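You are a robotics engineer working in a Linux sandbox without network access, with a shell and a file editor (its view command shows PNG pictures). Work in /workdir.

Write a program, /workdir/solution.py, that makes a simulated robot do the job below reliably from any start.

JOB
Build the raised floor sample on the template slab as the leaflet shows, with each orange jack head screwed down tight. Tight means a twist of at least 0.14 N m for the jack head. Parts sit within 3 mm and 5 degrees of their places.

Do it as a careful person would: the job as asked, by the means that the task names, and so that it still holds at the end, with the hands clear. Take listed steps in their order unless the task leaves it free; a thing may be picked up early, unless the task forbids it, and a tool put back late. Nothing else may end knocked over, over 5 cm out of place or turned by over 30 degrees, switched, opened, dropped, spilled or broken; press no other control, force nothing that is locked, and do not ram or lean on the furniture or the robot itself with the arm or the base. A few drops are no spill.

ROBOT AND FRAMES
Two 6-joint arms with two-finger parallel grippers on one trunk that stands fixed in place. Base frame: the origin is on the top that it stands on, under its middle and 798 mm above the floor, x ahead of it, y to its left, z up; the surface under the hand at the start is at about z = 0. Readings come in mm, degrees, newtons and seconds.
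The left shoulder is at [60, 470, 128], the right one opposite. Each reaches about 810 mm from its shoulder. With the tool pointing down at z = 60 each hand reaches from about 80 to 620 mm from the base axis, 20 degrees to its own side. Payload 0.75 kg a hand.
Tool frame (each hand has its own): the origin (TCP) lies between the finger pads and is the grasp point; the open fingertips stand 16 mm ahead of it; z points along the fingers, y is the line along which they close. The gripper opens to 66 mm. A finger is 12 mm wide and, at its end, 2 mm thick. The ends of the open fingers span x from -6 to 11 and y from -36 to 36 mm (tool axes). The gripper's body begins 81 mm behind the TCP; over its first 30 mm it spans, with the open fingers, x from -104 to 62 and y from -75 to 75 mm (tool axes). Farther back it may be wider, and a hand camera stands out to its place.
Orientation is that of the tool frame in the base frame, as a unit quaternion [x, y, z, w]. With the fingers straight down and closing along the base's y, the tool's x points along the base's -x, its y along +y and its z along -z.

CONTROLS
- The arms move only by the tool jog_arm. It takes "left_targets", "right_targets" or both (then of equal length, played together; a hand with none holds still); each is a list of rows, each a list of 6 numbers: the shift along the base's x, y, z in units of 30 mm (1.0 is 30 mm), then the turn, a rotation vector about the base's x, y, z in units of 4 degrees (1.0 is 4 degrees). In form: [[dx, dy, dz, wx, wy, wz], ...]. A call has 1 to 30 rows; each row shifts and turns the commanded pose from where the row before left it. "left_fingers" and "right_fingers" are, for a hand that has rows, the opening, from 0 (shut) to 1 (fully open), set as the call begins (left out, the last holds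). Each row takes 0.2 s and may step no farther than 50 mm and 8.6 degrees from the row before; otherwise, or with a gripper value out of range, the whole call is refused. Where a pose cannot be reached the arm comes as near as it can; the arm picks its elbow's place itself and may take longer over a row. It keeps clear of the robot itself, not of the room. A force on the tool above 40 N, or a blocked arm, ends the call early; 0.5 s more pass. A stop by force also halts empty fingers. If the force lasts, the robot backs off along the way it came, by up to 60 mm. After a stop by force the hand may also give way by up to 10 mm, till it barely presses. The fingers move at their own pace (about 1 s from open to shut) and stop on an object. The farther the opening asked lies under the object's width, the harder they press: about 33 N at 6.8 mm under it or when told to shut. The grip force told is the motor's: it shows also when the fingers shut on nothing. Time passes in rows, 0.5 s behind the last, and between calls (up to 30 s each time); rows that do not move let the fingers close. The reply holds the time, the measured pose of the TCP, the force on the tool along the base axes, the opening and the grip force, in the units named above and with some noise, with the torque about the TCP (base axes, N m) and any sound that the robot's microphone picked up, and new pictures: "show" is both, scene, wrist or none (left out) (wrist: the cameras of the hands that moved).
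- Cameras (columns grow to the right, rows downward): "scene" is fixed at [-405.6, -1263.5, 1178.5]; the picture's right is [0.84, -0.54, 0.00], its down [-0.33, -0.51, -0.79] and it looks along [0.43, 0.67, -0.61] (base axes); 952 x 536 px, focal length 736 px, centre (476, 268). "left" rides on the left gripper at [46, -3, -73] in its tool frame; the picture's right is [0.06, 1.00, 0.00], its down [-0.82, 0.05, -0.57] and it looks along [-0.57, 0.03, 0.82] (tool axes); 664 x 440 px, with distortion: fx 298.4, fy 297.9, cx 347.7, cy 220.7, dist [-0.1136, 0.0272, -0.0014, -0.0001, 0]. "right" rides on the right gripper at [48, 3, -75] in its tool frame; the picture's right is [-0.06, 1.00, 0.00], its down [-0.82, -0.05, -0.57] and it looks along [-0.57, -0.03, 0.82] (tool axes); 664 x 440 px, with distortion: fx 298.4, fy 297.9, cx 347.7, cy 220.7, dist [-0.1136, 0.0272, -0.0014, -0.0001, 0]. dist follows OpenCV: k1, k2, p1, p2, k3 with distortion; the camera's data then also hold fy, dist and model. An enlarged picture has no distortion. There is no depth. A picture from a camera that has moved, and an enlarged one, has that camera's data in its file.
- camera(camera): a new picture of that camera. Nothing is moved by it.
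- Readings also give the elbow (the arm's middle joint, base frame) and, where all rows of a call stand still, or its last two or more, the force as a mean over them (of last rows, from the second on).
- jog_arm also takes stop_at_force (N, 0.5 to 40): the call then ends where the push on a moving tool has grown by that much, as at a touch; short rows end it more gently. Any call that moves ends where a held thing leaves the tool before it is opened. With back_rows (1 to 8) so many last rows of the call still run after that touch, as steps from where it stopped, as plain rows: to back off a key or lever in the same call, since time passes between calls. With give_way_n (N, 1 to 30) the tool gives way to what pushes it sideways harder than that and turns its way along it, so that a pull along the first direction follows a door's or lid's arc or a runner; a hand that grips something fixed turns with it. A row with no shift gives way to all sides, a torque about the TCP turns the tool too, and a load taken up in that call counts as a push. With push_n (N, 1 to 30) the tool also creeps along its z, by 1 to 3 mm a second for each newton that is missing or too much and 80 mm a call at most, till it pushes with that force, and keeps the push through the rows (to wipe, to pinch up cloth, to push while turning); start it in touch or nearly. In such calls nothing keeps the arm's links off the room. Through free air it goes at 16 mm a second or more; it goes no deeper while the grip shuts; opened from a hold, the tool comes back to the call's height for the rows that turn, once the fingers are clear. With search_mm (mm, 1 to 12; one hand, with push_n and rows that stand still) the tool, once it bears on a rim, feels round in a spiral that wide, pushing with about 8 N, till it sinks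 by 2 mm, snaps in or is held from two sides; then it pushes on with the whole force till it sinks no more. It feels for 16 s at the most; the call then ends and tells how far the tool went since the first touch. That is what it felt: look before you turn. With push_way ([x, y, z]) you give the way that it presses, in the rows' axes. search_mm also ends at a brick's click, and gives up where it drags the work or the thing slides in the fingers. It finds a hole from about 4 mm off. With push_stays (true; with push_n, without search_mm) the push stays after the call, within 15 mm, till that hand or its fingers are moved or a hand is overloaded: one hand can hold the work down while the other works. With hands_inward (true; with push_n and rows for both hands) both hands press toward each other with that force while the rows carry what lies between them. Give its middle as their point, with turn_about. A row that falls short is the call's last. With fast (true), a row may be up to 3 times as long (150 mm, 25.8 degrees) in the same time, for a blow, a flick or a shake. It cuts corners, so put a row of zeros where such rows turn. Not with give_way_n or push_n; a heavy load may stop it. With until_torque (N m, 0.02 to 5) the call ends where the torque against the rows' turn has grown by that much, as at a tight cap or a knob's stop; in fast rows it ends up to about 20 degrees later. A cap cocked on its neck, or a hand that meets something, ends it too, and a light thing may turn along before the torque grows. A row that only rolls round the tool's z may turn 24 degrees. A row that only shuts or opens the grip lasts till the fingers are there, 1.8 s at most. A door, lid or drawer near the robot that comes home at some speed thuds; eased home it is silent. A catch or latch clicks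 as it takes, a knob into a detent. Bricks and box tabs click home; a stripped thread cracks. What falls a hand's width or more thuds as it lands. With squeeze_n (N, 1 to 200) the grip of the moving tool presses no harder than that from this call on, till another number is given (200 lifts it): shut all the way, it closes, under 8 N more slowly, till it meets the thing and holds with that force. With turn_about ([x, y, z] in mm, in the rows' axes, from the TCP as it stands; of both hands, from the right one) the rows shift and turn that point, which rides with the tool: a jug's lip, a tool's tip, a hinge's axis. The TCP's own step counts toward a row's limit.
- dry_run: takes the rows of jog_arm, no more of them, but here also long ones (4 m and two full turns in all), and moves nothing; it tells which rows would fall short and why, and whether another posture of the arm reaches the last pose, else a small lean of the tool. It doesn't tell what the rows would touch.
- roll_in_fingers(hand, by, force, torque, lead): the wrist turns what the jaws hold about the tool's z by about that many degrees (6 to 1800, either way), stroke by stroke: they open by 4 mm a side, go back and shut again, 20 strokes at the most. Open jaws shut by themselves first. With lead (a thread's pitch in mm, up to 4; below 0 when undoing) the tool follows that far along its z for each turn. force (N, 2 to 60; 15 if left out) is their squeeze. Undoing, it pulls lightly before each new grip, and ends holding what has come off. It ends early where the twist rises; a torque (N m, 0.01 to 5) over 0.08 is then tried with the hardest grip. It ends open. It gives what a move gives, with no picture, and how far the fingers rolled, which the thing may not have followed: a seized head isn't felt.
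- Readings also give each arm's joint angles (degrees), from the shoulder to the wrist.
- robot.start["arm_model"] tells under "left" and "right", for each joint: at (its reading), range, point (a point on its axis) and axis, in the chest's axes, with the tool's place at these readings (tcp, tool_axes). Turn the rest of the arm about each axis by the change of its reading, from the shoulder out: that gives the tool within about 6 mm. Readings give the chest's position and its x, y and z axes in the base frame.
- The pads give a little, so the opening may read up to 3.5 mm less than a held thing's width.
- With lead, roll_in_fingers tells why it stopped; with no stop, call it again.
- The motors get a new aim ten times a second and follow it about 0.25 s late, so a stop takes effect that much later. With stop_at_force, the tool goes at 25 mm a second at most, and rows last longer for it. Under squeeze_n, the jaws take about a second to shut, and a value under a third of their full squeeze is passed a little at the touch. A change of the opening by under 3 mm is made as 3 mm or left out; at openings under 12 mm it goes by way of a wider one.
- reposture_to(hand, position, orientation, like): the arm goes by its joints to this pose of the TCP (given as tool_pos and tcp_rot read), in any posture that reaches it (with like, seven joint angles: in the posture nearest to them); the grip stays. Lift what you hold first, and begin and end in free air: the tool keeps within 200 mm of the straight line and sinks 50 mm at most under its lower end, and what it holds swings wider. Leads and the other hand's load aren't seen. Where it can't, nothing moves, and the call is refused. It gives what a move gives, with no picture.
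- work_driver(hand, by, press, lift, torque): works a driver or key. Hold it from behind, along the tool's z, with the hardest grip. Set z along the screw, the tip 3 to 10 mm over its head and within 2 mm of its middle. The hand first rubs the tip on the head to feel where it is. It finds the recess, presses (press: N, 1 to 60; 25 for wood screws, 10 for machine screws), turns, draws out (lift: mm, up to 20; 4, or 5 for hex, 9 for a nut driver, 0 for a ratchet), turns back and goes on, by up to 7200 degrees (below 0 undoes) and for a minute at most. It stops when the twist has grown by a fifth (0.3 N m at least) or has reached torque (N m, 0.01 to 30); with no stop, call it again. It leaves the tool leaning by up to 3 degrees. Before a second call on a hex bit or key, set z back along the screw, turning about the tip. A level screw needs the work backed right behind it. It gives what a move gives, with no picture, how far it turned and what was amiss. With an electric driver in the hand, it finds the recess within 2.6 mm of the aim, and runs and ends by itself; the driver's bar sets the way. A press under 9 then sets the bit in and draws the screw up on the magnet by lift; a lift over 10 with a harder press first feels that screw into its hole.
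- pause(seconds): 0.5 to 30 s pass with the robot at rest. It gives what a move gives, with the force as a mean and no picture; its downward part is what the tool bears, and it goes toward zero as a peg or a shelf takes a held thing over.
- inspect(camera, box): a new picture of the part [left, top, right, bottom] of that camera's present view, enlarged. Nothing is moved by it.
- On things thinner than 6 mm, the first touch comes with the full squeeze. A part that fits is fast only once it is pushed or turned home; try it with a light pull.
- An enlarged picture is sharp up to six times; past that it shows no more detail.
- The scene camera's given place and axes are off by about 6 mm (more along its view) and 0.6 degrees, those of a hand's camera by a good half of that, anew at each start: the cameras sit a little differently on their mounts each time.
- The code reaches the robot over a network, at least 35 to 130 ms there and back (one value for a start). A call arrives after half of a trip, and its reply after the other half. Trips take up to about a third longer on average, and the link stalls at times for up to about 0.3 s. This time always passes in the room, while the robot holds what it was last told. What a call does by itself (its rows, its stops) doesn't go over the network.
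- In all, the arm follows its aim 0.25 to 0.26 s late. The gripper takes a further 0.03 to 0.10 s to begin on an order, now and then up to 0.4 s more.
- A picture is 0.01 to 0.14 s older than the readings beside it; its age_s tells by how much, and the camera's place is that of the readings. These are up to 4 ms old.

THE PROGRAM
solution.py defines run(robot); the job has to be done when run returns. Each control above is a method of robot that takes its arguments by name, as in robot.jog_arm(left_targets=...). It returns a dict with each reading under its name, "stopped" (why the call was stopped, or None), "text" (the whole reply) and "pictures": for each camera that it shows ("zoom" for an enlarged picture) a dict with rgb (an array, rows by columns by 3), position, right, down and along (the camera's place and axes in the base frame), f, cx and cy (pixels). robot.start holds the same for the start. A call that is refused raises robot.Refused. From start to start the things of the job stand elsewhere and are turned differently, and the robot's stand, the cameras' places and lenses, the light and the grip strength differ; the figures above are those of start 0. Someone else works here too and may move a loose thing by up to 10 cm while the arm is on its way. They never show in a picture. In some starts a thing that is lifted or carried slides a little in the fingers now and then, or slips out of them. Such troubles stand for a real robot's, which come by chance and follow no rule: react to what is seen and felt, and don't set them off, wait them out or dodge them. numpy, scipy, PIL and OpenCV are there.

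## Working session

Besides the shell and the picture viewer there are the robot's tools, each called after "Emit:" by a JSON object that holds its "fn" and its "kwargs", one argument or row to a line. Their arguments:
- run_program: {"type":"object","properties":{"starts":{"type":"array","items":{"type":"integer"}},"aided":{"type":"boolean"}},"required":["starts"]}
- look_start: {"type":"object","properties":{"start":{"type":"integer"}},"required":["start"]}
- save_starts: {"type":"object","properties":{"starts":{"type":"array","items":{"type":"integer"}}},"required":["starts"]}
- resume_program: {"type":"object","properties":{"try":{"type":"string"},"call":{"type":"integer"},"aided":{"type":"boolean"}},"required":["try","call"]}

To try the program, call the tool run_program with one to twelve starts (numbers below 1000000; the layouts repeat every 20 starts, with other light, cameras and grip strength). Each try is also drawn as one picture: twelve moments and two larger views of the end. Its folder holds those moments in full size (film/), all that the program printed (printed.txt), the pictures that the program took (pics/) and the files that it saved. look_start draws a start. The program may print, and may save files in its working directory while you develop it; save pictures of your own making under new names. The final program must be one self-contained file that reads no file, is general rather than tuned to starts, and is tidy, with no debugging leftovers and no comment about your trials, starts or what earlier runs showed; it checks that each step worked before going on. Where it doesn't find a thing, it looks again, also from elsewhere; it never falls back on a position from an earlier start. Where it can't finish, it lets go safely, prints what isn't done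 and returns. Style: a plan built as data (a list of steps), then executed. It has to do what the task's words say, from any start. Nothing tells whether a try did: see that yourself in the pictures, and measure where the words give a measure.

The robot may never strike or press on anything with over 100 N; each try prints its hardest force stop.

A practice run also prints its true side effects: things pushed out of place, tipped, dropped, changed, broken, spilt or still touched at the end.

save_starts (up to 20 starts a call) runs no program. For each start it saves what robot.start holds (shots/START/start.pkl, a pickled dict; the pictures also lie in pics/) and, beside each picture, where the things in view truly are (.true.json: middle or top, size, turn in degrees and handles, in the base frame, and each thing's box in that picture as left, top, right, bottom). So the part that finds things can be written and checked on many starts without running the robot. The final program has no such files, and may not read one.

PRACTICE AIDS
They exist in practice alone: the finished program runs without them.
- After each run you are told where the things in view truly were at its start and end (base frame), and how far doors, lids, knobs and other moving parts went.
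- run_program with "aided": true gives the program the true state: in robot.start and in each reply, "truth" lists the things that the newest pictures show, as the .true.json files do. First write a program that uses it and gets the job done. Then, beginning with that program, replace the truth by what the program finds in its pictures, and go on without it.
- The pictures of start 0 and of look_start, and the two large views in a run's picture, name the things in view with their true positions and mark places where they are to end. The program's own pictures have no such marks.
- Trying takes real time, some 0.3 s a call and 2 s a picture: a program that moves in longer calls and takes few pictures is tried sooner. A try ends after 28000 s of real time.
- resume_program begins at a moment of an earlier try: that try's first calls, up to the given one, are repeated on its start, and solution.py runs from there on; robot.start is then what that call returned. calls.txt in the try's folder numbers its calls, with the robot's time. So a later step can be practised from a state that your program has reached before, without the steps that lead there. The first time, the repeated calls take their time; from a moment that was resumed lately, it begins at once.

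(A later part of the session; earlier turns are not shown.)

```bash
cd /workdir && cat src/d_fit.py src/d_search.py
```

```text
# ---------------------------------------------------------------- fitting models to pictures


def tone(rgb):
    """Colour as two log ratios, which shade hardly changes, and a lightly weighted log brightness.

    Light that bleaches a reddish face is taken off first, and the red that the camera has cut is put back.
    """
    r, g, b = np.moveaxis(rgb, -1, 0)
    reddish = np.clip(5 - 10 * (g - b) / np.maximum(r - b, 1), 0, 1)
    r = r + reddish * np.maximum(r - 200, 0) ** 2 / 40
    glare = reddish * np.maximum(np.minimum(r - 150, (b - 0.19 * r) / 0.81), 0)
    r, g, b = np.log(np.maximum([r, g, b] - glare, 0) + 14.0)
    return np.stack([r - g, b - g, 0.25 * np.log(rgb + 14.0).mean(-1)], -1)


TONES = tone(COLOURS)


class View:
    """A picture without distortion, and the pose T of its camera."""

    def __init__(self, picture, gains=1.0):
        self.f, self.centre = picture["f"], np.array([picture["cx"], picture["cy"]]) - 0.5
        axes = np.c_[picture["right"], picture["down"], picture["along"]]
        self.T = pose(picture["position"], Rotation.from_matrix(axes).as_matrix())
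        self.image = cv2.GaussianBlur((picture["rgb"] * gains).astype(np.float32), (0, 0), 1.0)
        self.size = np.array(self.image.shape[1::-1])
        self.blind = []

    @property
    def eye(self):
        return self.T[:3, 3]

    def project(self, points):
        local = apply(inv(self.T), points)
        return self.centre + self.f * local[..., :2] / np.maximum(local[..., 2:], 1e-3)

    def rays(self, pixels):
        xy = (np.asarray(pixels, float) - self.centre) / self.f
        return unit(np.concatenate([xy, np.ones_like(xy[..., :1])], -1)) @ self.T[:3, :3].T

    def on_level(self, pixels, z):
        rays = self.rays(pixels)
        return self.eye + rays * (z - self.eye[2]) / np.minimum(rays[..., 2:], -1e-3)

    def inside(self, pixels, margin=4):
        return ((pixels > margin) & (pixels < self.size - 1 - margin)).all(-1)

    def sample(self, pixels):
        grid = pixels.astype(np.float32)
        colours = cv2.remap(self.image, grid[..., 0], grid[..., 1], cv2.INTER_CUBIC, borderMode=cv2.BORDER_REPLICATE)
        return np.maximum(colours, 0)

    def hidden(self, pixels):
        """Which pixels the hand covers; its solids are kept in the camera's frame."""
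        return cast([(solids, self.T @ T) for solids, T in self.blind], self.eye, self.rays(pixels))[3] >= 0


@dataclass
class Edges:
    """Points where a model should show an edge in a view, and the edges found across each of them."""
    view: View
    points: np.ndarray
    across: np.ndarray
    start: np.ndarray
    worth: np.ndarray
    offsets: np.ndarray
    merits: np.ndarray


def find_edges(view, bodies, others, reach, spacing):
    """Look up to reach pixels to either side of every visible edge of the bodies."""
    points, along = [np.zeros((0, 3))], [np.zeros((0, 3))]
    for solids, T in bodies:
        eye = apply(inv(T), view.eye)
        for solid in solids:
            for p, d in solid.outline(eye, spacing / view.f):
                points.append(apply(T, p))
                along.append(d @ T[:3, :3].T)
    points, along = np.vstack(points), np.vstack(along)
    pixels = view.project(points)
    keep = view.inside(pixels) & ((points - view.eye) @ view.T[:3, 2] > 20)
    points, along, pixels = points[keep], along[keep], pixels[keep]
    along = unit(view.project(points + 0.1 * along) - pixels)
    across = np.c_[-along[:, 1], along[:, 0]]
    distance = np.linalg.norm(points - view.eye, axis=1)
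    sides = [cast(bodies + others, view.eye, view.rays(pixels + s * across)) for s in (-0.2, 0.2, -2.5, 2.5)]
    (d0, m0, n0, _), (d1, m1, n1, _) = sides[:2]
    near = 0.5 + 4 * np.sqrt(distance / view.f)
    keep = (np.abs(np.minimum(d0, d1) - distance) < near) & ~view.hidden(pixels)
    with np.errstate(invalid="ignore"):
        keep &= (m0 != m1) | ((n0 * n1).sum(1) < 0.7) | (np.abs(d0 - d1) > near)
    alone = np.all([(a[1] == b[1]) & ((a[2] * b[2]).sum(1) > 0.5) for a, b in zip(sides[:2], sides[2:])], axis=0)
    if not keep.any():
        return None
    points, pixels, along, across, m0, m1, alone = (a[keep] for a in (points, pixels, along, across, m0, m1, alone))
    span = np.arange(-int(reach) - 4, int(reach) + 5)
    line = pixels[:, None] + span[:, None] * across[:, None]
    profile = sum(view.sample(line + s * along[:, None]) for s in (-2.0, 0.0, 2.0)) / 3
    slope = np.linalg.norm(profile[:, 2:] - profile[:, :-2], axis=2)
    before, here, after = slope[:, 1:-3], slope[:, 2:-2], slope[:, 3:-1]
    peak = (here >= before) & (here > after) & view.inside(line[:, 3:-3], 2)
    offsets = span[3:-3] + 0.5 * (before - after) / np.minimum(before - 2 * here + after, -1e-6) * peak
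    tones = tone(profile)
    change = tones[:, 6:] - tones[:, :-6]
    wanted = TONES[m1] - TONES[m0]
    contrast = np.linalg.norm(wanted, axis=1)
    agreement = np.maximum((change * unit(wanted)[:, None]).sum(2), 0)
    coloured = (np.minimum(agreement / np.minimum(0.5 * contrast + 1e-6, 0.25)[:, None], 1)
                * agreement / (np.linalg.norm(change, axis=2) + 1e-6))
    crease = (contrast < 0.13) | (m0 == UNKNOWN) | (m1 == UNKNOWN)
    strength = here / (here + 0.04 * profile[:, 3:-3].mean(2) + 3)
    merits = peak * strength ** 2 * np.where(crease[:, None], 0.4, coloured)
    best = np.argsort(-merits, axis=1)[:, :5]
    return Edges(view, points, across, pixels, np.where(crease, 0.4, 1.0) * np.where(alone, 1.0, 0.15),
                 np.take_along_axis(offsets, best, 1), np.take_along_axis(merits, best, 1))


def edge_terms(edges, M, pivot, width):
    """For the model moved by M: each point's way to its edge, the trust in it and its derivative."""
    view, points = edges.view, apply(M, edges.points)
    pixels = view.project(points)
    ways = edges.offsets - ((pixels - edges.start) * edges.across).sum(1)[:, None]
    weights = edges.merits * np.exp(-0.5 * (ways / width) ** 2)
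    total = weights.sum(1)
    way = (weights * ways).sum(1) / (total + 1e-12)
    gradient = np.c_[view.f * edges.across, -((pixels - view.centre) * edges.across).sum(1)] @ view.T[:3, :3].T
    gradient /= ((points - view.eye) @ view.T[:3, 2])[:, None]
    return way, total / (total + 0.12), np.c_[gradient, np.radians(np.cross(points - pivot, gradient))]


@dataclass
class Fit:
    """The motion that lays a model on the pictures, and how well they bear it out."""
    M: np.ndarray
    support: float
    count: float
    information: np.ndarray


def fit(views, bodies, others, spread, pivot, reach, spacing=6.0):
    """Move the bodies as one, within the given spread (shifts, then turns about the pivot), onto their edges.

    reach is how far from its place in the pictures the model may start, in mm at the bodies.
    """
    prior = np.diag(1.0 / np.square(spread))
    M, found, information = np.eye(4), [], np.zeros((6, 6))
    scales = [view.f / norm(view.eye - bodies[0][1][:3, 3]) for view in views]
    widest = max(reach * max(scales), 4.0)
    stages = max(2, int(np.ceil(np.log(widest / 1.5) / np.log(3))))
    ladder = np.geomspace(widest, 1.5, stages + 1)
    for wide, narrow in zip(ladder, ladder[1:]):
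        moved = [(solids, M @ T) for solids, T in bodies]
        found = [(find_edges(view, moved, others, max(1.3 * wide * scale / max(scales), 4), spacing), scale)
                 for view, scale in zip(views, scales)]
        found = [(edges, scale / max(scales)) for edges, scale in found if edges]
        if not found:
            return Fit(M, 0.0, 0.0, information)
        further = np.eye(4)
        for width in np.geomspace(0.7 * wide, 0.6 * narrow, 7):
            centre = apply(further @ M, pivot)
            information, pull = np.zeros((6, 6)), np.zeros(6)
            for edges, share in found:
                own = max(width * share, 0.9)
                way, trust, J = edge_terms(edges, further, centre, own)
                weighted = J.T * trust * edges.worth / (1.5 * own) ** 2
                information, pull = information + weighted @ J, pull + weighted @ way
            so_far = np.r_[centre - pivot, rotvec(further @ M)]
            further = motion(np.linalg.solve(information + prior, pull - prior @ so_far), centre) @ further
        M = further @ M
    trust = np.concatenate([edge_terms(edges, further, pivot, 1.3)[1] for edges, _ in found])
    weight = np.concatenate([edges.worth for edges, _ in found])
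    return Fit(M, float(trust @ weight / weight.sum()), float(trust @ weight), information)



# ---------------------------------------------------------------- finding things in a picture

CELL = 2.5
TABLE = np.array([(150.0, -720.0), (720.0, 720.0)])


def paint(canvas, low, points, value):
    """Fill the outline of the points on a map whose first cell lies at low."""
    cells = np.round((points[:, 1::-1] - low[::-1]) / CELL * 8).astype(np.int32)
    cv2.fillConvexPoly(canvas, cv2.convexHull(cells), float(value), shift=3)


class Relief:
    """The heights of some bodies over the table, each grown sideways by the margin."""

    def __init__(self, bodies, margin=0.0):
        self.heights = np.zeros(((TABLE[1] - TABLE[0]) / CELL).astype(int), np.float32)
        for corners in sorted((apply(T, solid.corners) for solids, T in bodies for solid in solids),
                              key=lambda corners: corners[:, 2].max()):
            paint(self.heights, TABLE[0], corners, corners[:, 2].max())
        size = 2 * int(margin / CELL) + 1
        self.heights = cv2.dilate(self.heights, cv2.getStructuringElement(cv2.MORPH_ELLIPSE, (size, size)))
        self.levels = np.unique(self.heights)

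    def under(self, points):
        cells = np.clip(np.round((points[..., :2] - TABLE[0]) / CELL), 0, np.array(self.heights.shape) - 1).astype(int)
        return self.heights[cells[..., 0], cells[..., 1]]

    def clearance(self, points):
        return float((points[..., 2] - self.under(points)).min())


def evidence(view, material, known, low, high, level):
    """A map of the view on a level: which way the colour comes nearer to the material's, and how near it is."""
    grid = np.stack(np.meshgrid(*(np.arange(a, b, CELL) for a, b in zip(low, high)), [level], indexing="ij"), -1)
    pixels = view.project(grid[:, :, 0])
    unlike = np.linalg.norm(tone(view.sample(np.clip(pixels, -1, 2000))) - TONES[material], axis=2)
    slope = -np.dstack(np.gradient(cv2.GaussianBlur(unlike, (0, 0), 0.8)))
    slope /= np.linalg.norm(slope, axis=2, keepdims=True) + 0.02
    coarse = pixels[::2, ::2].reshape(-1, 2)
    free = view.inside(coarse)
    free[free] = ~view.hidden(coarse[free]) & (cast(known, view.eye, view.rays(coarse[free]))[3] < 0)
    free = np.kron(free.reshape(pixels[::2, ::2].shape[:2]), np.ones((2, 2)))[:len(pixels), :pixels.shape[1], None]
    return (np.dstack([slope, np.clip(1.5 - unlike / 0.4, -1, 1)]) * free).astype(np.float32)


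def stencil(kind, T, eye, level, centre, half):
    """What the evidence around the centre is like if a thing of the kind lies at T."""
    mask = np.zeros((2 * half + 1, 2 * half + 1), np.float32)
    for solid in kind.solids:
        rays = apply(T, solid.corners) - eye
        paint(mask, centre[:2] - half * CELL, eye + rays * (level - eye[2]) / rays[:, 2:], 1)
    slope = np.dstack(np.gradient(cv2.GaussianBlur(mask, (0, 0), 0.8)))
    return np.dstack([0.7 * slope / np.linalg.norm(slope, axis=2).sum(), 0.3 * mask / mask.sum()]).astype(np.float32)


@dataclass
class Find:
    """A pose at which a thing may lie, with how well its outline and its edges suit the picture."""
    kind: Kind
    T: np.ndarray
    likeness: float
    support: float = 0.0

    @property
    def middle(self):
        return apply(self.T, self.kind.middle)

    @property
    def score(self):
        return (self.likeness + self.support) / 2 - (0.05 if tilt_of(self.T) > 30 else 0.0)


def refit(view, kind, T, others, shift, turn, spin, reach):
    """Fit one thing, starting from T; it may be shifted, tilted and spun by about so much."""
    spread = [shift] * 3 + [turn, turn, 0.01 if kind.round and tilt_of(T) < 20 else spin]
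    found = fit([view], [(kind.solids, T)], others, spread, apply(T, kind.middle), reach, 4)
    return found.M @ T, found.support * min(found.count / 15, 1)


def likeliest(fits):
    return max(fits, key=lambda pair: pair[1])


def search(view, kind, known, ground, area, most, expected=None, least=0.45):
    """Find things of a kind within the area. The known bodies are passed over; the ground bears things."""
    step = min(np.degrees(8 / kind.radius), 18)
    yaws = [0] if kind.round else np.arange(0, kind.symmetry - step / 2, step)
    half, play, level = int(1.3 * kind.radius / CELL) + 3, 8, MAT_HEIGHT + kind.face
    rim = half + play
    field = evidence(view, kind.material, known, area[0] - rim * CELL, area[1] + (rim + 1) * CELL, level)
    relief = Relief(known + ground)

    def place(cell):
        return np.r_[area[0] + CELL * cell, level]

    def along_sight(point, z):
        return view.eye + (point - view.eye) * (z - view.eye[2]) / (point[2] - view.eye[2])

    def alighted(T, cell):
        """The resting pose T on the line of sight through the cell, as low as the things under it allow."""
        for z in relief.levels:
            there = shifted(T, np.r_[along_sight(place(cell), z + kind.face)[:2], z])
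            if z > 130 or relief.under(apply(there, kind.core)).max() <= z:
                break
        return there

    def scores(T, cell):
        patch = field[cell[0]:cell[0] + 2 * rim + 1, cell[1]:cell[1] + 2 * rim + 1]
        return cv2.matchTemplate(patch, stencil(kind, T, view.eye, level, place(cell), half), cv2.TM_CCORR)

    def matched(T, cell):
        table = scores(alighted(T, cell), cell)
        best = np.unravel_index(table.argmax(), table.shape)
        return Find(kind, alighted(T, cell + best - play), float(table.max()))

    def fitted(guess):
        T, support = refit(view, kind, guess.T, known + ground, 5, 3, 8, 9)
        cell = cell_of(T)
        return Find(kind, T, float(scores(T, cell)[play - 1:play + 2, play - 1:play + 2].max()), support)

    def cell_of(T):
        cell = np.round((along_sight(apply(T, kind.middle), level)[:2] - area[0]) / CELL).astype(int)
        return np.clip(cell, 0, np.array(field.shape[:2]) - 2 * rim - 1)

    blurred = cv2.GaussianBlur(field, (0, 0), 1.0)
    rough = np.max([cv2.matchTemplate(blurred, stencil(kind, kind.resting(yaw=yaw), UP * 1e5, 0, np.zeros(3), half),
                                      cv2.TM_CCORR) for yaw in yaws], axis=0)[play:-play, play:-play]
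    peaks = np.argwhere((rough == ndimage.maximum_filter(rough, int(1.2 * kind.radius / CELL))) & (rough > least / 2))
    finds = [] if expected is None else [fitted(Find(kind, expected, 0.0))]
    for cell in sorted(peaks, key=lambda cell: -rough[tuple(cell)])[:most]:
        ways = [[kind.resting(yaw=yaw) for yaw in yaws]]
        ways += [[kind.resting(tumble, yaw) for yaw in np.arange(0, 360, step)] for tumble in kind.tumbles]
        tried = []
        for way in ways:
            guess = max((matched(T, cell) for T in way), key=lambda find: find.likeness)
            if guess.likeness > max([least] + [find.likeness - 0.03 for find in tried]):
                tried.append(fitted(guess))
            if guess.likeness < least - 0.15 or any(find.score > 0.75 for find in tried):
                break
        finds += sorted(tried, key=lambda find: find.score)[-1:]
    return sorted(finds, key=lambda find: -find.score)
```

```bash
cd /workdir && cat src/e_arm.py; cat t40.py
```

```text
# ---------------------------------------------------------------- arms

UPPER_ARM, FOREARM, HAND = np.array([60.0, 0.0, 300.0]), 300.0, 200.0
JOINT_RANGE = np.array([(-172, 172), (-100, 67), (33, 164), (-172, 172), (12, 123), (-170, 170)], float)
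DOWN, FULL_OPENING, ROW_UNITS = rot((0, 180, 0)), 66.0, np.array([30.0, 30, 30, 4, 4, 4])
JOINT_STIFFNESS = 4800.0    # N mm for each degree, at the shoulder and the elbow
PRELOAD = 14.0              # N that keep a foot in its pocket while its head is turned
FREE_TWIST, TIGHT_TWIST = 0.11, 0.33    # N m as the wrist reads them, its own friction included


def about_y(angle):
    return rot((0, angle, 0))


def about_z(angle):
    return rot((0, 0, angle))


def forward(q, shoulder):
    """The tool's pose at the joint angles q."""
    upper = about_z(q[0]) @ about_y(q[1])
    lower = upper @ about_y(q[2])
    hand = lower @ about_z(q[3]) @ about_y(q[4]) @ about_z(q[5])
    return pose(shoulder + upper @ UPPER_ARM + FOREARM * lower[:, 2] + HAND * hand[:, 2], hand)


def backward(T, shoulder):
    """Joint angles for a pose of the tool, elbow up; out of reach, those of the stretched arm."""
    wrist = T[:3, 3] - HAND * T[:3, 2] - shoulder
    upper, bend = norm(UPPER_ARM), np.degrees(np.arctan2(UPPER_ARM[0], UPPER_ARM[2]))
    span = min(norm(wrist), upper + FOREARM)
    at_shoulder, at_elbow = np.degrees(np.arccos(np.clip([
        (upper ** 2 + span ** 2 - FOREARM ** 2) / (2 * upper * span),
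        (upper ** 2 + FOREARM ** 2 - span ** 2) / (2 * upper * FOREARM)], -1, 1)))
    heading, slope = np.degrees([np.arctan2(wrist[1], wrist[0]), np.arctan2(norm(wrist[:2]), wrist[2])])
    q = [heading, slope - at_shoulder - bend, 180 - at_elbow + bend]
    R = (about_z(q[0]) @ about_y(q[1] + q[2])).T @ T[:3, :3]
    return np.r_[q, np.degrees([np.arctan2(R[1, 2], R[0, 2]), np.arccos(np.clip(R[2, 2], -1, 1)),
                                np.arctan2(R[2, 1], -R[2, 0])])]


def pointing(position, yaw=0.0, lean=0.0):
    """A tool pose with the fingers down; at yaw 0 the camera looks along x, and a lean lifts its view."""
    return pose(position, about_z(yaw) @ about_y(-lean) @ DOWN)


@dataclass
class Sighting:
    """Where the camera saw the slab at a reading of the tool, and how surely."""
    reading: np.ndarray
    slab: np.ndarray
    weight: np.ndarray


class Calibration:
    """How an arm differs from its readings: joint offsets, the place of its base, the camera's mount."""

    SPREAD = np.array([1.0, 1.0, 1.0, 4.0, 3.0, 4.0, 100, 100, 3, 0.5, 0.5, 10, 3.5, 3.5, 6.0, 0.4, 0.4, 0.4])

    def __init__(self, values, shoulder, mount):
        self.values, self.shoulder, self.offsets = values, shoulder, values[:6]
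        self.base, self.camera = motion(values[6:12], shoulder), mount @ pose(values[12:15], rot(values[15:]))

    def tool(self, reading):
        return self.base @ forward(backward(reading, self.shoulder) + self.offsets, self.shoulder)

    def joints(self, T):
        return backward(inv(self.base) @ T, self.shoulder) - self.offsets


class Arm:
    """One arm with its camera. Poses are true ones: the calibration turns them into readings and back."""

    def __init__(self, robot, name):
        self.robot, self.name, self.side = robot, name, 1 if name == "left" else -1
        self.shoulder = np.array([60.0, 470.0 * self.side, 128.0])
        self.take(robot.start)
        hangs = norm(rotvec(self.reading[:3, :3] @ DOWN.T)) < 3     # then it is commanded straight down, and sags
        self.aim = pose(self.reading[:3, 3], DOWN) if hangs else self.reading
        self.lens = robot.start["pictures"][name]
        self.mount = inv(self.reading) @ View(self.lens).T
        self.shut = False
        self.forget()

    def forget(self):
        self.model = Calibration(np.zeros(len(Calibration.SPREAD)), self.shoulder, self.mount)
        self.sightings, self.fingertips, self.gains = [], None, np.ones(3)

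    def take(self, reply):
        turn = Rotation.from_quat(reply[self.name + "_tcp_rot"]).as_matrix()
        self.reading = pose(reply[self.name + "_tool_pos"], turn)
        self.opening, self.thrust = reply[self.name + "_grip_width"], reply[self.name + "_wrist_force"][2]
        self.twist, self.reply = reply[self.name + "_torque"][2], reply

    @property
    def tool(self):
        return self.model.tool(self.reading)

    @property
    def command(self):
        return self.model.tool(self.aim)

    def leeway(self, T):
        """How far the joint nearest to its limit stays from it; below zero the pose is out of reach."""
        q = self.model.joints(T)
        return float(min((q - JOINT_RANGE[:, 0]).min(), (JOINT_RANGE[:, 1] - q).min()))

    def within_reach(self, T):
        """The pose, drawn toward the shoulder as far as it takes to reach it."""
        toward = unit((self.shoulder - T[:3, 3] + HAND * T[:3, 2]) * (1, 1, 0))
        for _ in range(60):
            if self.model.joints(T)[2] > JOINT_RANGE[2, 0] + 2:
                break
            T = shifted(T, 4 * toward)
        return T

    def readings(self, start, goal, pace):
        """Readings on the straight way from one to the true goal, the wrist rolling the way its joint allows."""
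        ends = [start, forward(self.model.joints(goal), self.shoulder)]
        rolls = [backward(T, self.shoulder)[5] for T in ends]
        first, last = (T[:3, :3] @ about_z(-roll) for T, roll in zip(ends, rolls))
        swing, shift = rotvec(last @ first.T), ends[1][:3, 3] - start[:3, 3]
        for count in itertools.count(max(1, int(np.ceil(norm(shift) / pace)))):
            way = [pose(start[:3, 3] + s * shift, rot(swing * s) @ first @ about_z(np.interp(s, (0, 1), rolls)))
                   for s in np.linspace(0, 1, count + 1)]
            if max(norm(difference(b, a)[3:]) for a, b in zip(way, way[1:])) <= min(8.4, 1 + pace / 4):
                return way[1:]

    def jog(self, steps, opening=None, **options):
        """Shift and turn the command by these steps, one to a row; tells whether no awaited torque has ended them."""
        if opening is not None:
            options[self.name + "_fingers"], self.shut = float(np.clip(opening / FULL_OPENING, 0, 1)), opening == 0
        for first in range(0, len(steps), 30):
            some = np.array(steps[first:first + 30], float)
            self.take(self.robot.jog_arm(**{self.name + "_targets": (some / ROW_UNITS).tolist()}, **options))
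            for step in some:
                self.aim = nudged(self.aim, step)
            why = self.reply["stopped"]
            if why or any("out of reach" in key for key in self.reply):
                short, self.aim = norm(difference(self.aim, self.reading)), self.reading
                if why and "until_torque" in options and "torque" in why:
                    return False
                if why or short > 20:
                    raise Mishap(f"the {self.name} arm stopped: {why or 'out of reach'}")
        return True

    def move(self, *poses, pace=45.0, rest=0, **options):
        """Go through the poses in straight lines, pace mm to a row."""
        way = [self.aim]
        for T in poses:
            way += self.readings(way[-1], T, pace)
        return self.jog([difference(b, a) for a, b in zip(way, way[1:])] + [np.zeros(6)] * rest, **options)

    def grip(self, opening):
        self.jog([np.zeros(6)], opening)

    def rise(self, height):
        self.move(*(self.within_reach(raised(self.command, h)) for h in (height / 2, height)), pace=14, rest=1)

    def descend(self, goal):
        """Come down on the goal through free air in stages, making up for the lag that each one shows."""
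        bias = np.zeros(6)
        for height in (38, 20, 8, 0, 0, 0):
            stage = self.within_reach(raised(goal, height))
            self.move(self.within_reach(nudged(stage, bias)), pace=9)
            miss = difference(self.tool, stage)
            if height < 30 and miss[2] > 6 and self.thrust > 8:
                raise Mishap("the fingers met something")
            if height == 0 and miss[2] < 1.2:
                break
            bias -= 0.8 * np.clip(miss, -10, 10)

    def lower(self, goal, rim, push, lever=30.0):
        """Feel down toward the goal, steering while above the rim, till the tool bears with the push.

        The lever is how far from the tool the aim matters. Tells how far above the goal it has stopped.
        """
        bias, free, dawdles = difference(self.command, goal) * (0, 0, 1, 0, 0, 0), [], 0
        self.move(self.within_reach(nudged(goal, bias)), pace=20)
        for _ in range(60):
            miss = difference(self.tool, goal)
            above = miss[2] - rim
            if above > 2 and self.thrust < 6 or not free:
                free.append(self.thrust)
            if self.thrust - np.median(free[-6:]) > push + 4 * (above > 3) or miss[2] < -4:
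                break
            step = np.clip((above - 4) / 3, 2, 7)
            if above > -1:
                bias -= np.clip(miss, -3, 3) * (0.7, 0.7, 0, 0.5, 0.5, 0.5)
                if above < 5 and norm(miss[:2]) + lever * np.radians(abs(miss[5])) > 1.3 and dawdles < 6:
                    step, dawdles = 0.7, dawdles + 1
            bias[2] -= step
            self.move(nudged(goal, bias), pace=8)
        return miss[2]

    def bear(self, force):
        """Bend shoulder and elbow alone, so that a tool that is held up presses straight down with that much more."""
        q = backward(self.aim, self.shoulder)
        levers = norm((self.reading[:3, 3] - self.shoulder)[:2]), FOREARM * np.sin(np.radians(q[1] + q[2]))
        q[1:3] += force * np.array(levers) / JOINT_STIFFNESS
        self.jog([difference(forward(q, self.shoulder), self.aim) / 3] * 3)

    def turn(self, angle, **options):
        """Turn the tool clockwise about the upright, the command keeping its lead on it."""
        start, lead = self.tool, difference(self.command, self.tool)
        angles = np.linspace(0, angle, 1 + int(np.ceil(angle / 5)))[1:]
        return self.move(*(nudged(nudged(start, np.r_[np.zeros(5), -a]), lead) for a in angles), **options)

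    def stroke(self, sweep):
        """Screw what the fingers hold on by up to sweep degrees, in small steps wherever it may resist.

        Tells how far it went, and whether it has become tight.
        """
        start, turned, easy = yaw_of(self.tool), 0.0, 0
        self.bear(PRELOAD)
        for _ in range(50):
            easy = easy + 1 if self.twist < FREE_TWIST else 0
            if easy < 4:
                self.turn(3)
            elif not self.turn(sweep - turned, until_torque=0.15):
                self.bear(PRELOAD)
                easy = 0
            turned = wrap(start - yaw_of(self.tool) - sweep / 2) + sweep / 2
            if self.twist > TIGHT_TWIST or turned > sweep - 4:
                break
        tight = self.twist > TIGHT_TWIST
        self.bear(-0.6 * PRELOAD)
        return turned, tight

    def look(self, focus=None, radius=0.0):
        """A view from the hand: all it sees, or enlarged to a ball of that radius around the focus."""
        size = np.array(self.lens["rgb"].shape[1::-1])
        centre, half = size / 2, size / 2
        if focus is not None:
            local = apply(inv(self.tool @ self.model.camera), focus)
            half = size / 2 * np.clip(self.lens["f"] * radius / local[2] / (size[1] / 2), 0.2, 1)
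            centre = (self.lens["cx"], self.lens["cy"]) + self.lens["f"] * local[:2] / local[2]
            centre = np.clip(centre, half, size - half)
        box = [int(round(v)) for v in np.r_[centre - half, centre + half]]
        return self.view_of(self.robot.inspect(camera=self.name, box=box)["pictures"]["zoom"])

    def view_of(self, picture):
        view = View(picture, self.gains)
        view.reading, view.T = self.reading, self.tool @ self.model.camera
        view.blind = [(finger_cover(self.opening), inv(self.model.camera))]
        return view

    def balance(self, view):
        """Set the camera's colour gains so that the grey fingers look grey."""
        pixels = np.mgrid[8:view.size[0]:8, 8:view.size[1]:8].reshape(2, -1).T
        fingers = [(finger_wedges(self.opening, 70, -1.5), view.T @ inv(self.model.camera))]
        colours = view.sample(pixels[cast(fingers, view.eye, view.rays(pixels))[3] >= 0][None])[0]
        gains = self.gains * COLOURS[FINGER] / (np.median(colours, axis=0) + 1)
        self.gains = gains / gains.mean()

    def sight_fingers(self, views):
        """Find the open fingertips in the view that shows them best; this ties the camera to the hand."""
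        tips = finger_wedges(self.opening, 22)
        for tip in tips:
            tip.lines = [line for line in tip.lines if max(line[0][2], line[1][2]) > FINGERTIP[2] - 1]
        behind = [([box((-300, 300), (-300, 300), (100, 110), PINE, False)], np.eye(4))]
        for view in views:
            view.T, view.blind = self.mount, []
        found = max((fit([view], [(tips, np.eye(4))], behind, [4, 4, 7, 0.4, 0.4, 0.4], view.eye, 10)
                     for view in views), key=lambda found: found.support)
        if found.support < 0.45:
            raise Mishap(f"the {self.name} camera doesn't show the fingertips")
        self.fingertips = apply(inv(self.mount) @ found.M, FINGERTIP)

    def sight_slab(self, view, slab, others, doubt):
        """Fit the slab in a view whose camera may be turned by doubt degrees, starting from many such turns."""
        bodies, read, reach = [(SLAB.solids, slab)], view.T, 3 + 0.035 * norm(view.eye - slab[:3, 3])

        def fitted(camera, spread, pivot, reach):
            view.T = camera
            found = fit([view], bodies, others, np.repeat(spread, 3), pivot, reach)
            return found, inv(found.M) @ camera

        turns = itertools.product(np.arange(-doubt, doubt + 1, 3), repeat=2)
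        rough = [fitted(read @ pose(rotation=rot((*turn, 0))), (6, 2), read[:3, 3], reach)[1] for turn in turns]
        _, camera = max((fitted(T, (20, 5), slab[:3, 3], 4) for T in rough), key=lambda pair: pair[0].support)
        found, camera = fitted(camera, (20, 5), slab[:3, 3], 3)
        view.T = read
        covariance = np.linalg.inv(found.information + 1e-3 * np.eye(6)) + np.diag(np.square([0.2] * 3 + [0.06] * 3))
        return Sighting(view.reading, inv(camera) @ slab, np.linalg.cholesky(np.linalg.inv(covariance)).T), found

    def calibrate(self, slab):
        """Find the calibration that agrees with the sightings, dropping those that the others speak against."""
        def misfit(values):
            model = Calibration(values, self.shoulder, self.mount)
            terms = [s.weight @ difference(model.tool(s.reading) @ model.camera @ s.slab, slab) for s in self.sightings]
            if self.fingertips is not None:
                terms.append((apply(model.camera, self.fingertips) - FINGERTIP) / 0.4)
            return np.concatenate([values / Calibration.SPREAD] + terms)

        best = least_squares(misfit, self.model.values, method="lm")
        self.model = Calibration(best.x, self.shoulder, self.mount)
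        misses = np.linalg.norm(best.fun[len(best.x):][:6 * len(self.sightings)].reshape(-1, 6), axis=1)
        if len(misses) > 4 and misses.max() > 5:
            del self.sightings[misses.argmax()]
            self.calibrate(slab)
# offline detector test on the survey pictures of real runs
import sys,dv,pickle,json,glob,time,numpy as np
import lib; from lib import *
np.set_printoptions(suppress=True,precision=2,linewidth=220)
K={'jack foot':FOOT,'jack head':HEAD,'pine batten':BATTEN,'drilled floorboard':BOARD}
def setup(run,step=1):
    L,P=dv.load(run);S=pickle.load(open(run+'/snaps.pkl','rb'));s=S[step]
    class R: pass
    r=R();r.start=dict(L[0][3]);r.start['pictures']={h:dv.pic(f'{run}/pics/000_{h}.png') for h in('left','right')}
    arms={}
    for h,(v,m,aim,g,lens) in zip(('right','left'),s['arms']):
        a=Arm(r,h);a.mount=m;a.model=Calibration(v,a.shoulder,m);a.gains=g;arms[h]=a
    site=Site(s['ground']);site.slab.T=s['slab'];site.parts=[Part(LAYERS[p[0]],p[1],place=p[3] if len(p)>3 else p[2]) for p in s['parts']]
    return L,P,S,arms,site
def view(arms,p):
    a=arms[p['cam']];a.take(p['read']);return a.view_of(p)
def truth(run,site):
    n=int(run.split('start')[1])%20
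    t=json.load(open('shots/%d/pics/000_scene.true.json'%n));t=t if isinstance(t,list) else t['things']
    c=[e for e in t if e['name']=='template slab'][0]['centre'];M=site.slab.T@inv(flat(c[0],c[1],35))
    return [(K[e['name']],apply(M,e['centre']),e['tilt']) for e in t if e['name'] in K]
if __name__=='__main__':
  kinds=[k for k in LAYERS if k.name[-4:] in sys.argv[1].split(',')];alls=[];fp=[]
  for run in sorted(glob.glob('runs/014_*')):
    L,P,S,arms,site=setup(run);T=truth(run,site);c0=S[1]['call']
    ps=[p for p in P if p['n']>c0][:8]
    for k in kinds:
        tr=[t for t in T if t[0] is k];tab=np.zeros((len(tr),8));false=[]
        for j,p in enumerate(ps):
            v=view(arms,p)
            for f in site.search(v,k,v.eye+60*v.T[:3,2],380,4):
                d=[norm((f.middle-t[1])[:2]) for t in tr];i=int(np.argmin(d))
                if d[i]<28: tab[i,j]=max(tab[i,j],f.score*(1 if abs(tilt_of(f.T)-tr[i][2])<25 or k is FOOT and tr[i][2]>30 else .999))
                elif f.score>.5: false.append(round(f.score,2))
        srt=-np.sort(-tab,axis=1)[:,:3];alls+=list(srt);fp+=false
        print(run[-2:],k.name[-4:],' | '.join('%s%s'%(' '.join('%2d'%(100*x) for x in r),'T' if t[2]>30 else 'B' if t[1][2]<k.middle[2]+6 else ' ') for r,t in zip(srt,tr)),'false',false,flush=True)
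  alls=np.array(alls);print('mean',alls.mean(0),'min',alls.min(0),'fp',len(fp))
```

```bash
cd /workdir && cat devtail.py | head -150; cat nn.sh nt.sh; ls runs | tail -14
```

```text
# ================= dev harness
import time as wall, pickle, base64, zlib, traceback, sys
np.set_printoptions(suppress=True,precision=1,linewidth=220)
LOG=[];_f=None;MAXCALLS=1800;MAXWALL=5400;MAXSTOPS=10;STOPS=[];T0=wall.time();NOW=[0.];RESUME=None;UNTIL=99;BASE=0
class Watchdog(BaseException): pass
def note(*a):
    global _f
    if _f is None: _f=open('notes.txt','w')
    print('[%d t%.0f w%.0f]'%(BASE+len(LOG),NOW[0],wall.time()-T0),*[round(float(x),2) if isinstance(x,(float,np.floating)) else x for x in a],file=_f,flush=True)
class Logged:
    def __init__(s,robot): s._r=robot;s.start=robot.start;s.Refused=robot.Refused
    def __getattr__(s,name):
        f=getattr(s._r,name)
        def call(**k):
            if len(LOG)>MAXCALLS or len(STOPS)>MAXSTOPS or wall.time()-T0>MAXWALL: raise Watchdog()
            w=wall.time();r=f(**k);NOW[0]=r.get('time_s',NOW[0])
            if 'force' in str(r.get('stopped')): STOPS.append(1)
            d={a:b for a,b in r.items() if a not in('pictures','arm_model')};d['wall']=wall.time()-w
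            LOG.append((BASE+len(LOG)+1,name,k,d,{c:{a:b for a,b in p.items() if a!='rgb'} for c,p in r.get('pictures',{}).items()}))
            e={k:v for k,v in r.items() if k not in('stopped','text','time_s','pictures','truth','chest position','chest axes') and not k.startswith(('left_','right_')) and 'allow a turn' not in k}
            if name!='inspect' and (r.get('stopped') or e): note('   !',name,r.get('stopped'),e)
            return r
        return call
def P6(T): return np.r_[T[:3,3],tilt_of(T),yaw_of(T)]
def spy(owner,name,after,before=None):
    f=getattr(owner,name) if owner else globals()[name]
    def g(*a,**k):
        if before: before(*a,**k)
        r=f(*a,**k)
        if after: after(r,*a,**k)
        return r
    setattr(owner,name,g) if owner else globals().__setitem__(name,g)
def lean(T): return 180-tilt_of(T)
spy(Arm,'sight_slab',lambda r,a,*_:note('  slab',a.name,r[1].support,int(r[1].count)))
spy(Arm,'sight_fingers',lambda r,a,*_:note('  fingers',[(round(f.support,2),*difference(f.M,np.eye(4))[:3].round(1).tolist()) for f in _lf]))
spy(Builder,'gauge',lambda r,b,*_:[note('cal',a.name,a.model.values,'n',len(a.sightings),'slab',P6(b.site.slab.T)) for a in b.arms])
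spy(Builder,'survey',lambda r,b,*_:note('  has',sum(p.place is None for p in b.site.parts),' | '.join('%s %s t%d'%(p.kind.name[-6:],p.middle[:2].round(),tilt_of(p.T)) for p in b.site.parts if p.place is None)))
spy(Site,'search',lambda r,s,v,k,*_:note('   search',k.name,' | '.join('%.2f(%.2f) %s t%d'%(f.score,f.support,f.middle.round(),tilt_of(f.T)) for f in r if f.score>.45)))
spy(None,'allot',lambda w,*_:note('  way',w.cost,w.arm.name,P6(w.part.T),'lean',lean(w.pick),lean(w.put),'yaw',round(wrap(yaw_of(w.pick)+180)),round(wrap(yaw_of(w.put)+180)),'grip',w.grip[:3,3],'leeway',w.arm.leeway(w.pick),w.arm.leeway(w.put)))
spy(None,'righting',lambda w,*_:note('  righting',w.cost,w.arm.name,'lean',lean(w.pick),lean(w.grip)))
spy(None,'shifting',lambda w,*_:note('  shifting',w.cost,w.arm.name))
spy(None,'reaching',lambda r,*_:note('  reaching',r[0].name,P6(r[1])))
spy(None,'setting_down',lambda r,s,a,p,h:note('  setting_down',r[0],r[1] is not None and (P6(r[1]@h),lean(r[1]))))
spy(Arm,'descend',lambda r,a,g:note('  down',difference(a.tool,g),'F',a.thrust))
spy(Builder,'take',lambda r,b,a,*_:note('  took',a.opening,a.reply[a.name+'_gripper_force']))
_ex=[0]
spy(Builder,'examine',lambda r,b,v:note('  held',r,difference(inv(_ex[0])@b.hold.T,np.eye(4)),'w',b.hold.arm.opening),lambda b,v:_ex.__setitem__(0,b.hold.T))
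_in=[0]
spy(None,'refit',lambda r,v,k,T,*_:_in[0] or note('    refit',k.name,r[1],difference(r[0],T)))
spy(None,'search',lambda *a,**k:_in.__setitem__(0,0),lambda *a,**k:_in.__setitem__(0,1))
_lf=[]
spy(None,'fit',lambda r,*a,**k:(_lf.append(r),_lf.__setitem__(slice(None),_lf[-6:])))
spy(Site,'locate',lambda r,s,v,p:note('    locate',[(round(f.support,2),int(f.count)) for f in _lf[-2:]],'slab',P6(s.slab.T),'corr',np.r_[apply(r,p.middle)-p.middle,rotvec(r)]),lambda *a:_lf.clear())
_hist=[]
spy(Arm,'jog',lambda r,a,*_,**k:_hist.append((a.tool,a.thrust)))
spy(Arm,'lower',lambda r,a,g,*_:note('  lower',r,' '.join('%.1f,%.1f,%.1f,%.1f:%.0f'%(*difference(T,g)[[0,1,2,5]],F) for T,F in _hist[-14:])),lambda *a:_hist.clear())
spy(Builder,'measure',lambda r,b,a,p,*g:note('  measured',r,p.kind.name,P6(inv(b.site.slab.T)@p.T)))
spy(None,'winding',lambda r,*_:note('  winding',r[0].name,P6(r[1]),r[2]))
_tw=[]
spy(Arm,'turn',lambda r,a,ang,**k:_tw.append('%d:%.2f,%.0f,%.1f'%(a.reply[a.name+'_joint angles'][6],a.twist,a.thrust,a.tool[2,3])))
spy(Arm,'stroke',lambda r,a,*_:note('  stroke',r[0],r[1],'w',a.opening,' '.join(_tw)),lambda a,*_:(_tw.clear(),_tw.append('z%.1f'%a.tool[2,3])))
spy(Builder,'press',None,lambda *a:note('  press'))
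spy(Builder,'set_down',None,lambda *a:note('  set_down'))
spy(Builder,'refind',None,lambda *a:note('  refind'))
def print(*a,_p=print,**k):
    if 'file' not in k: note('MISHAP',*a,[(round(f.support,2),int(f.count)) for f in _lf[-2:]])
    _p(*a,**k)
def snapshot(b):
    return dict(arms=[(a.model.values,a.mount,a.aim,a.gains,{k:v for k,v in a.lens.items() if k!='rgb'}) for a in b.arms],busy=[b.arms.index(a) for a in b.busy],
                ground=b.site.ground[1],slab=b.site.slab.T,parts=[(LAYERS.index(p.kind),p.T,p.sight,p.place,p.way and (b.arms.index(p.way.arm),p.way.put)) for p in b.site.parts],call=BASE+len(LOG))
def restore(b,s):
    for a,(v,m,aim,g,lens) in zip(b.arms,s['arms']): a.mount=m;a.model=Calibration(v,a.shoulder,m);a.aim=aim;a.gains=g
    b.busy=[b.arms[i] for i in s['busy']];b.site=Site(s['ground']);b.site.slab.T=s['slab'];b.site.parts=[Part(LAYERS[k],T,si,pl,w and Way(0,arm=b.arms[w[0]],put=w[1])) for k,T,si,pl,w in s['parts']]
SNAPS={};_attempt=Builder.attempt
def attempt(b,step):
    global BASE
    i=[s is step for s in PLAN].index(True)
    if RESUME:
        if i<RESUME['step']: return True
        if i==RESUME['step']: restore(b,RESUME);BASE=RESUME['call']
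    if i>=UNTIL: return True
    if b.site: SNAPS[i]=dict(snapshot(b),step=i)
    note('STEP',i,step);ok=_attempt(b,step)
    return ok
Builder.attempt=attempt
_run=run
def run(robot):
    if RESUME:
        robot.start['pictures']={n:dict(a[4],rgb=np.zeros((440,664,3),np.uint8)) for n,a in zip(('right','left'),RESUME['arms'])}
    try: _run(Logged(robot))
    except BaseException: print(traceback.format_exc()[-700:])
    finally:
        note('END');pickle.dump(LOG,open('log.pkl','wb'));pickle.dump(SNAPS,open('snaps.pkl','wb'))
#!/bin/sh
# nn.sh run fromstep tostep [width]
./nt.sh $1 400 | awk "/STEP $2 /{p=1} /STEP $3 /{p=0} p" | grep -v 'refit' | sed -E 's/(lower [-0-9.]+) .*(( [^ ]+){3})$/\1 ...\2/' | cut -c1-${4:-170}
#!/bin/sh
# nt.sh run [width] : filtered notes
grep -v '! inspect' runs/$1/notes.txt | sed 's/jack //g; s/ w[0-9]*\]/]/; s/  */ /g' | cut -c1-${2:-200}
017_start77
017_start78
018_start60
018_start63
018_start67
018_start71
018_start73
018_start75
018_start76
018_start79
018_start86
018_start92
018_start97
018_start98
```

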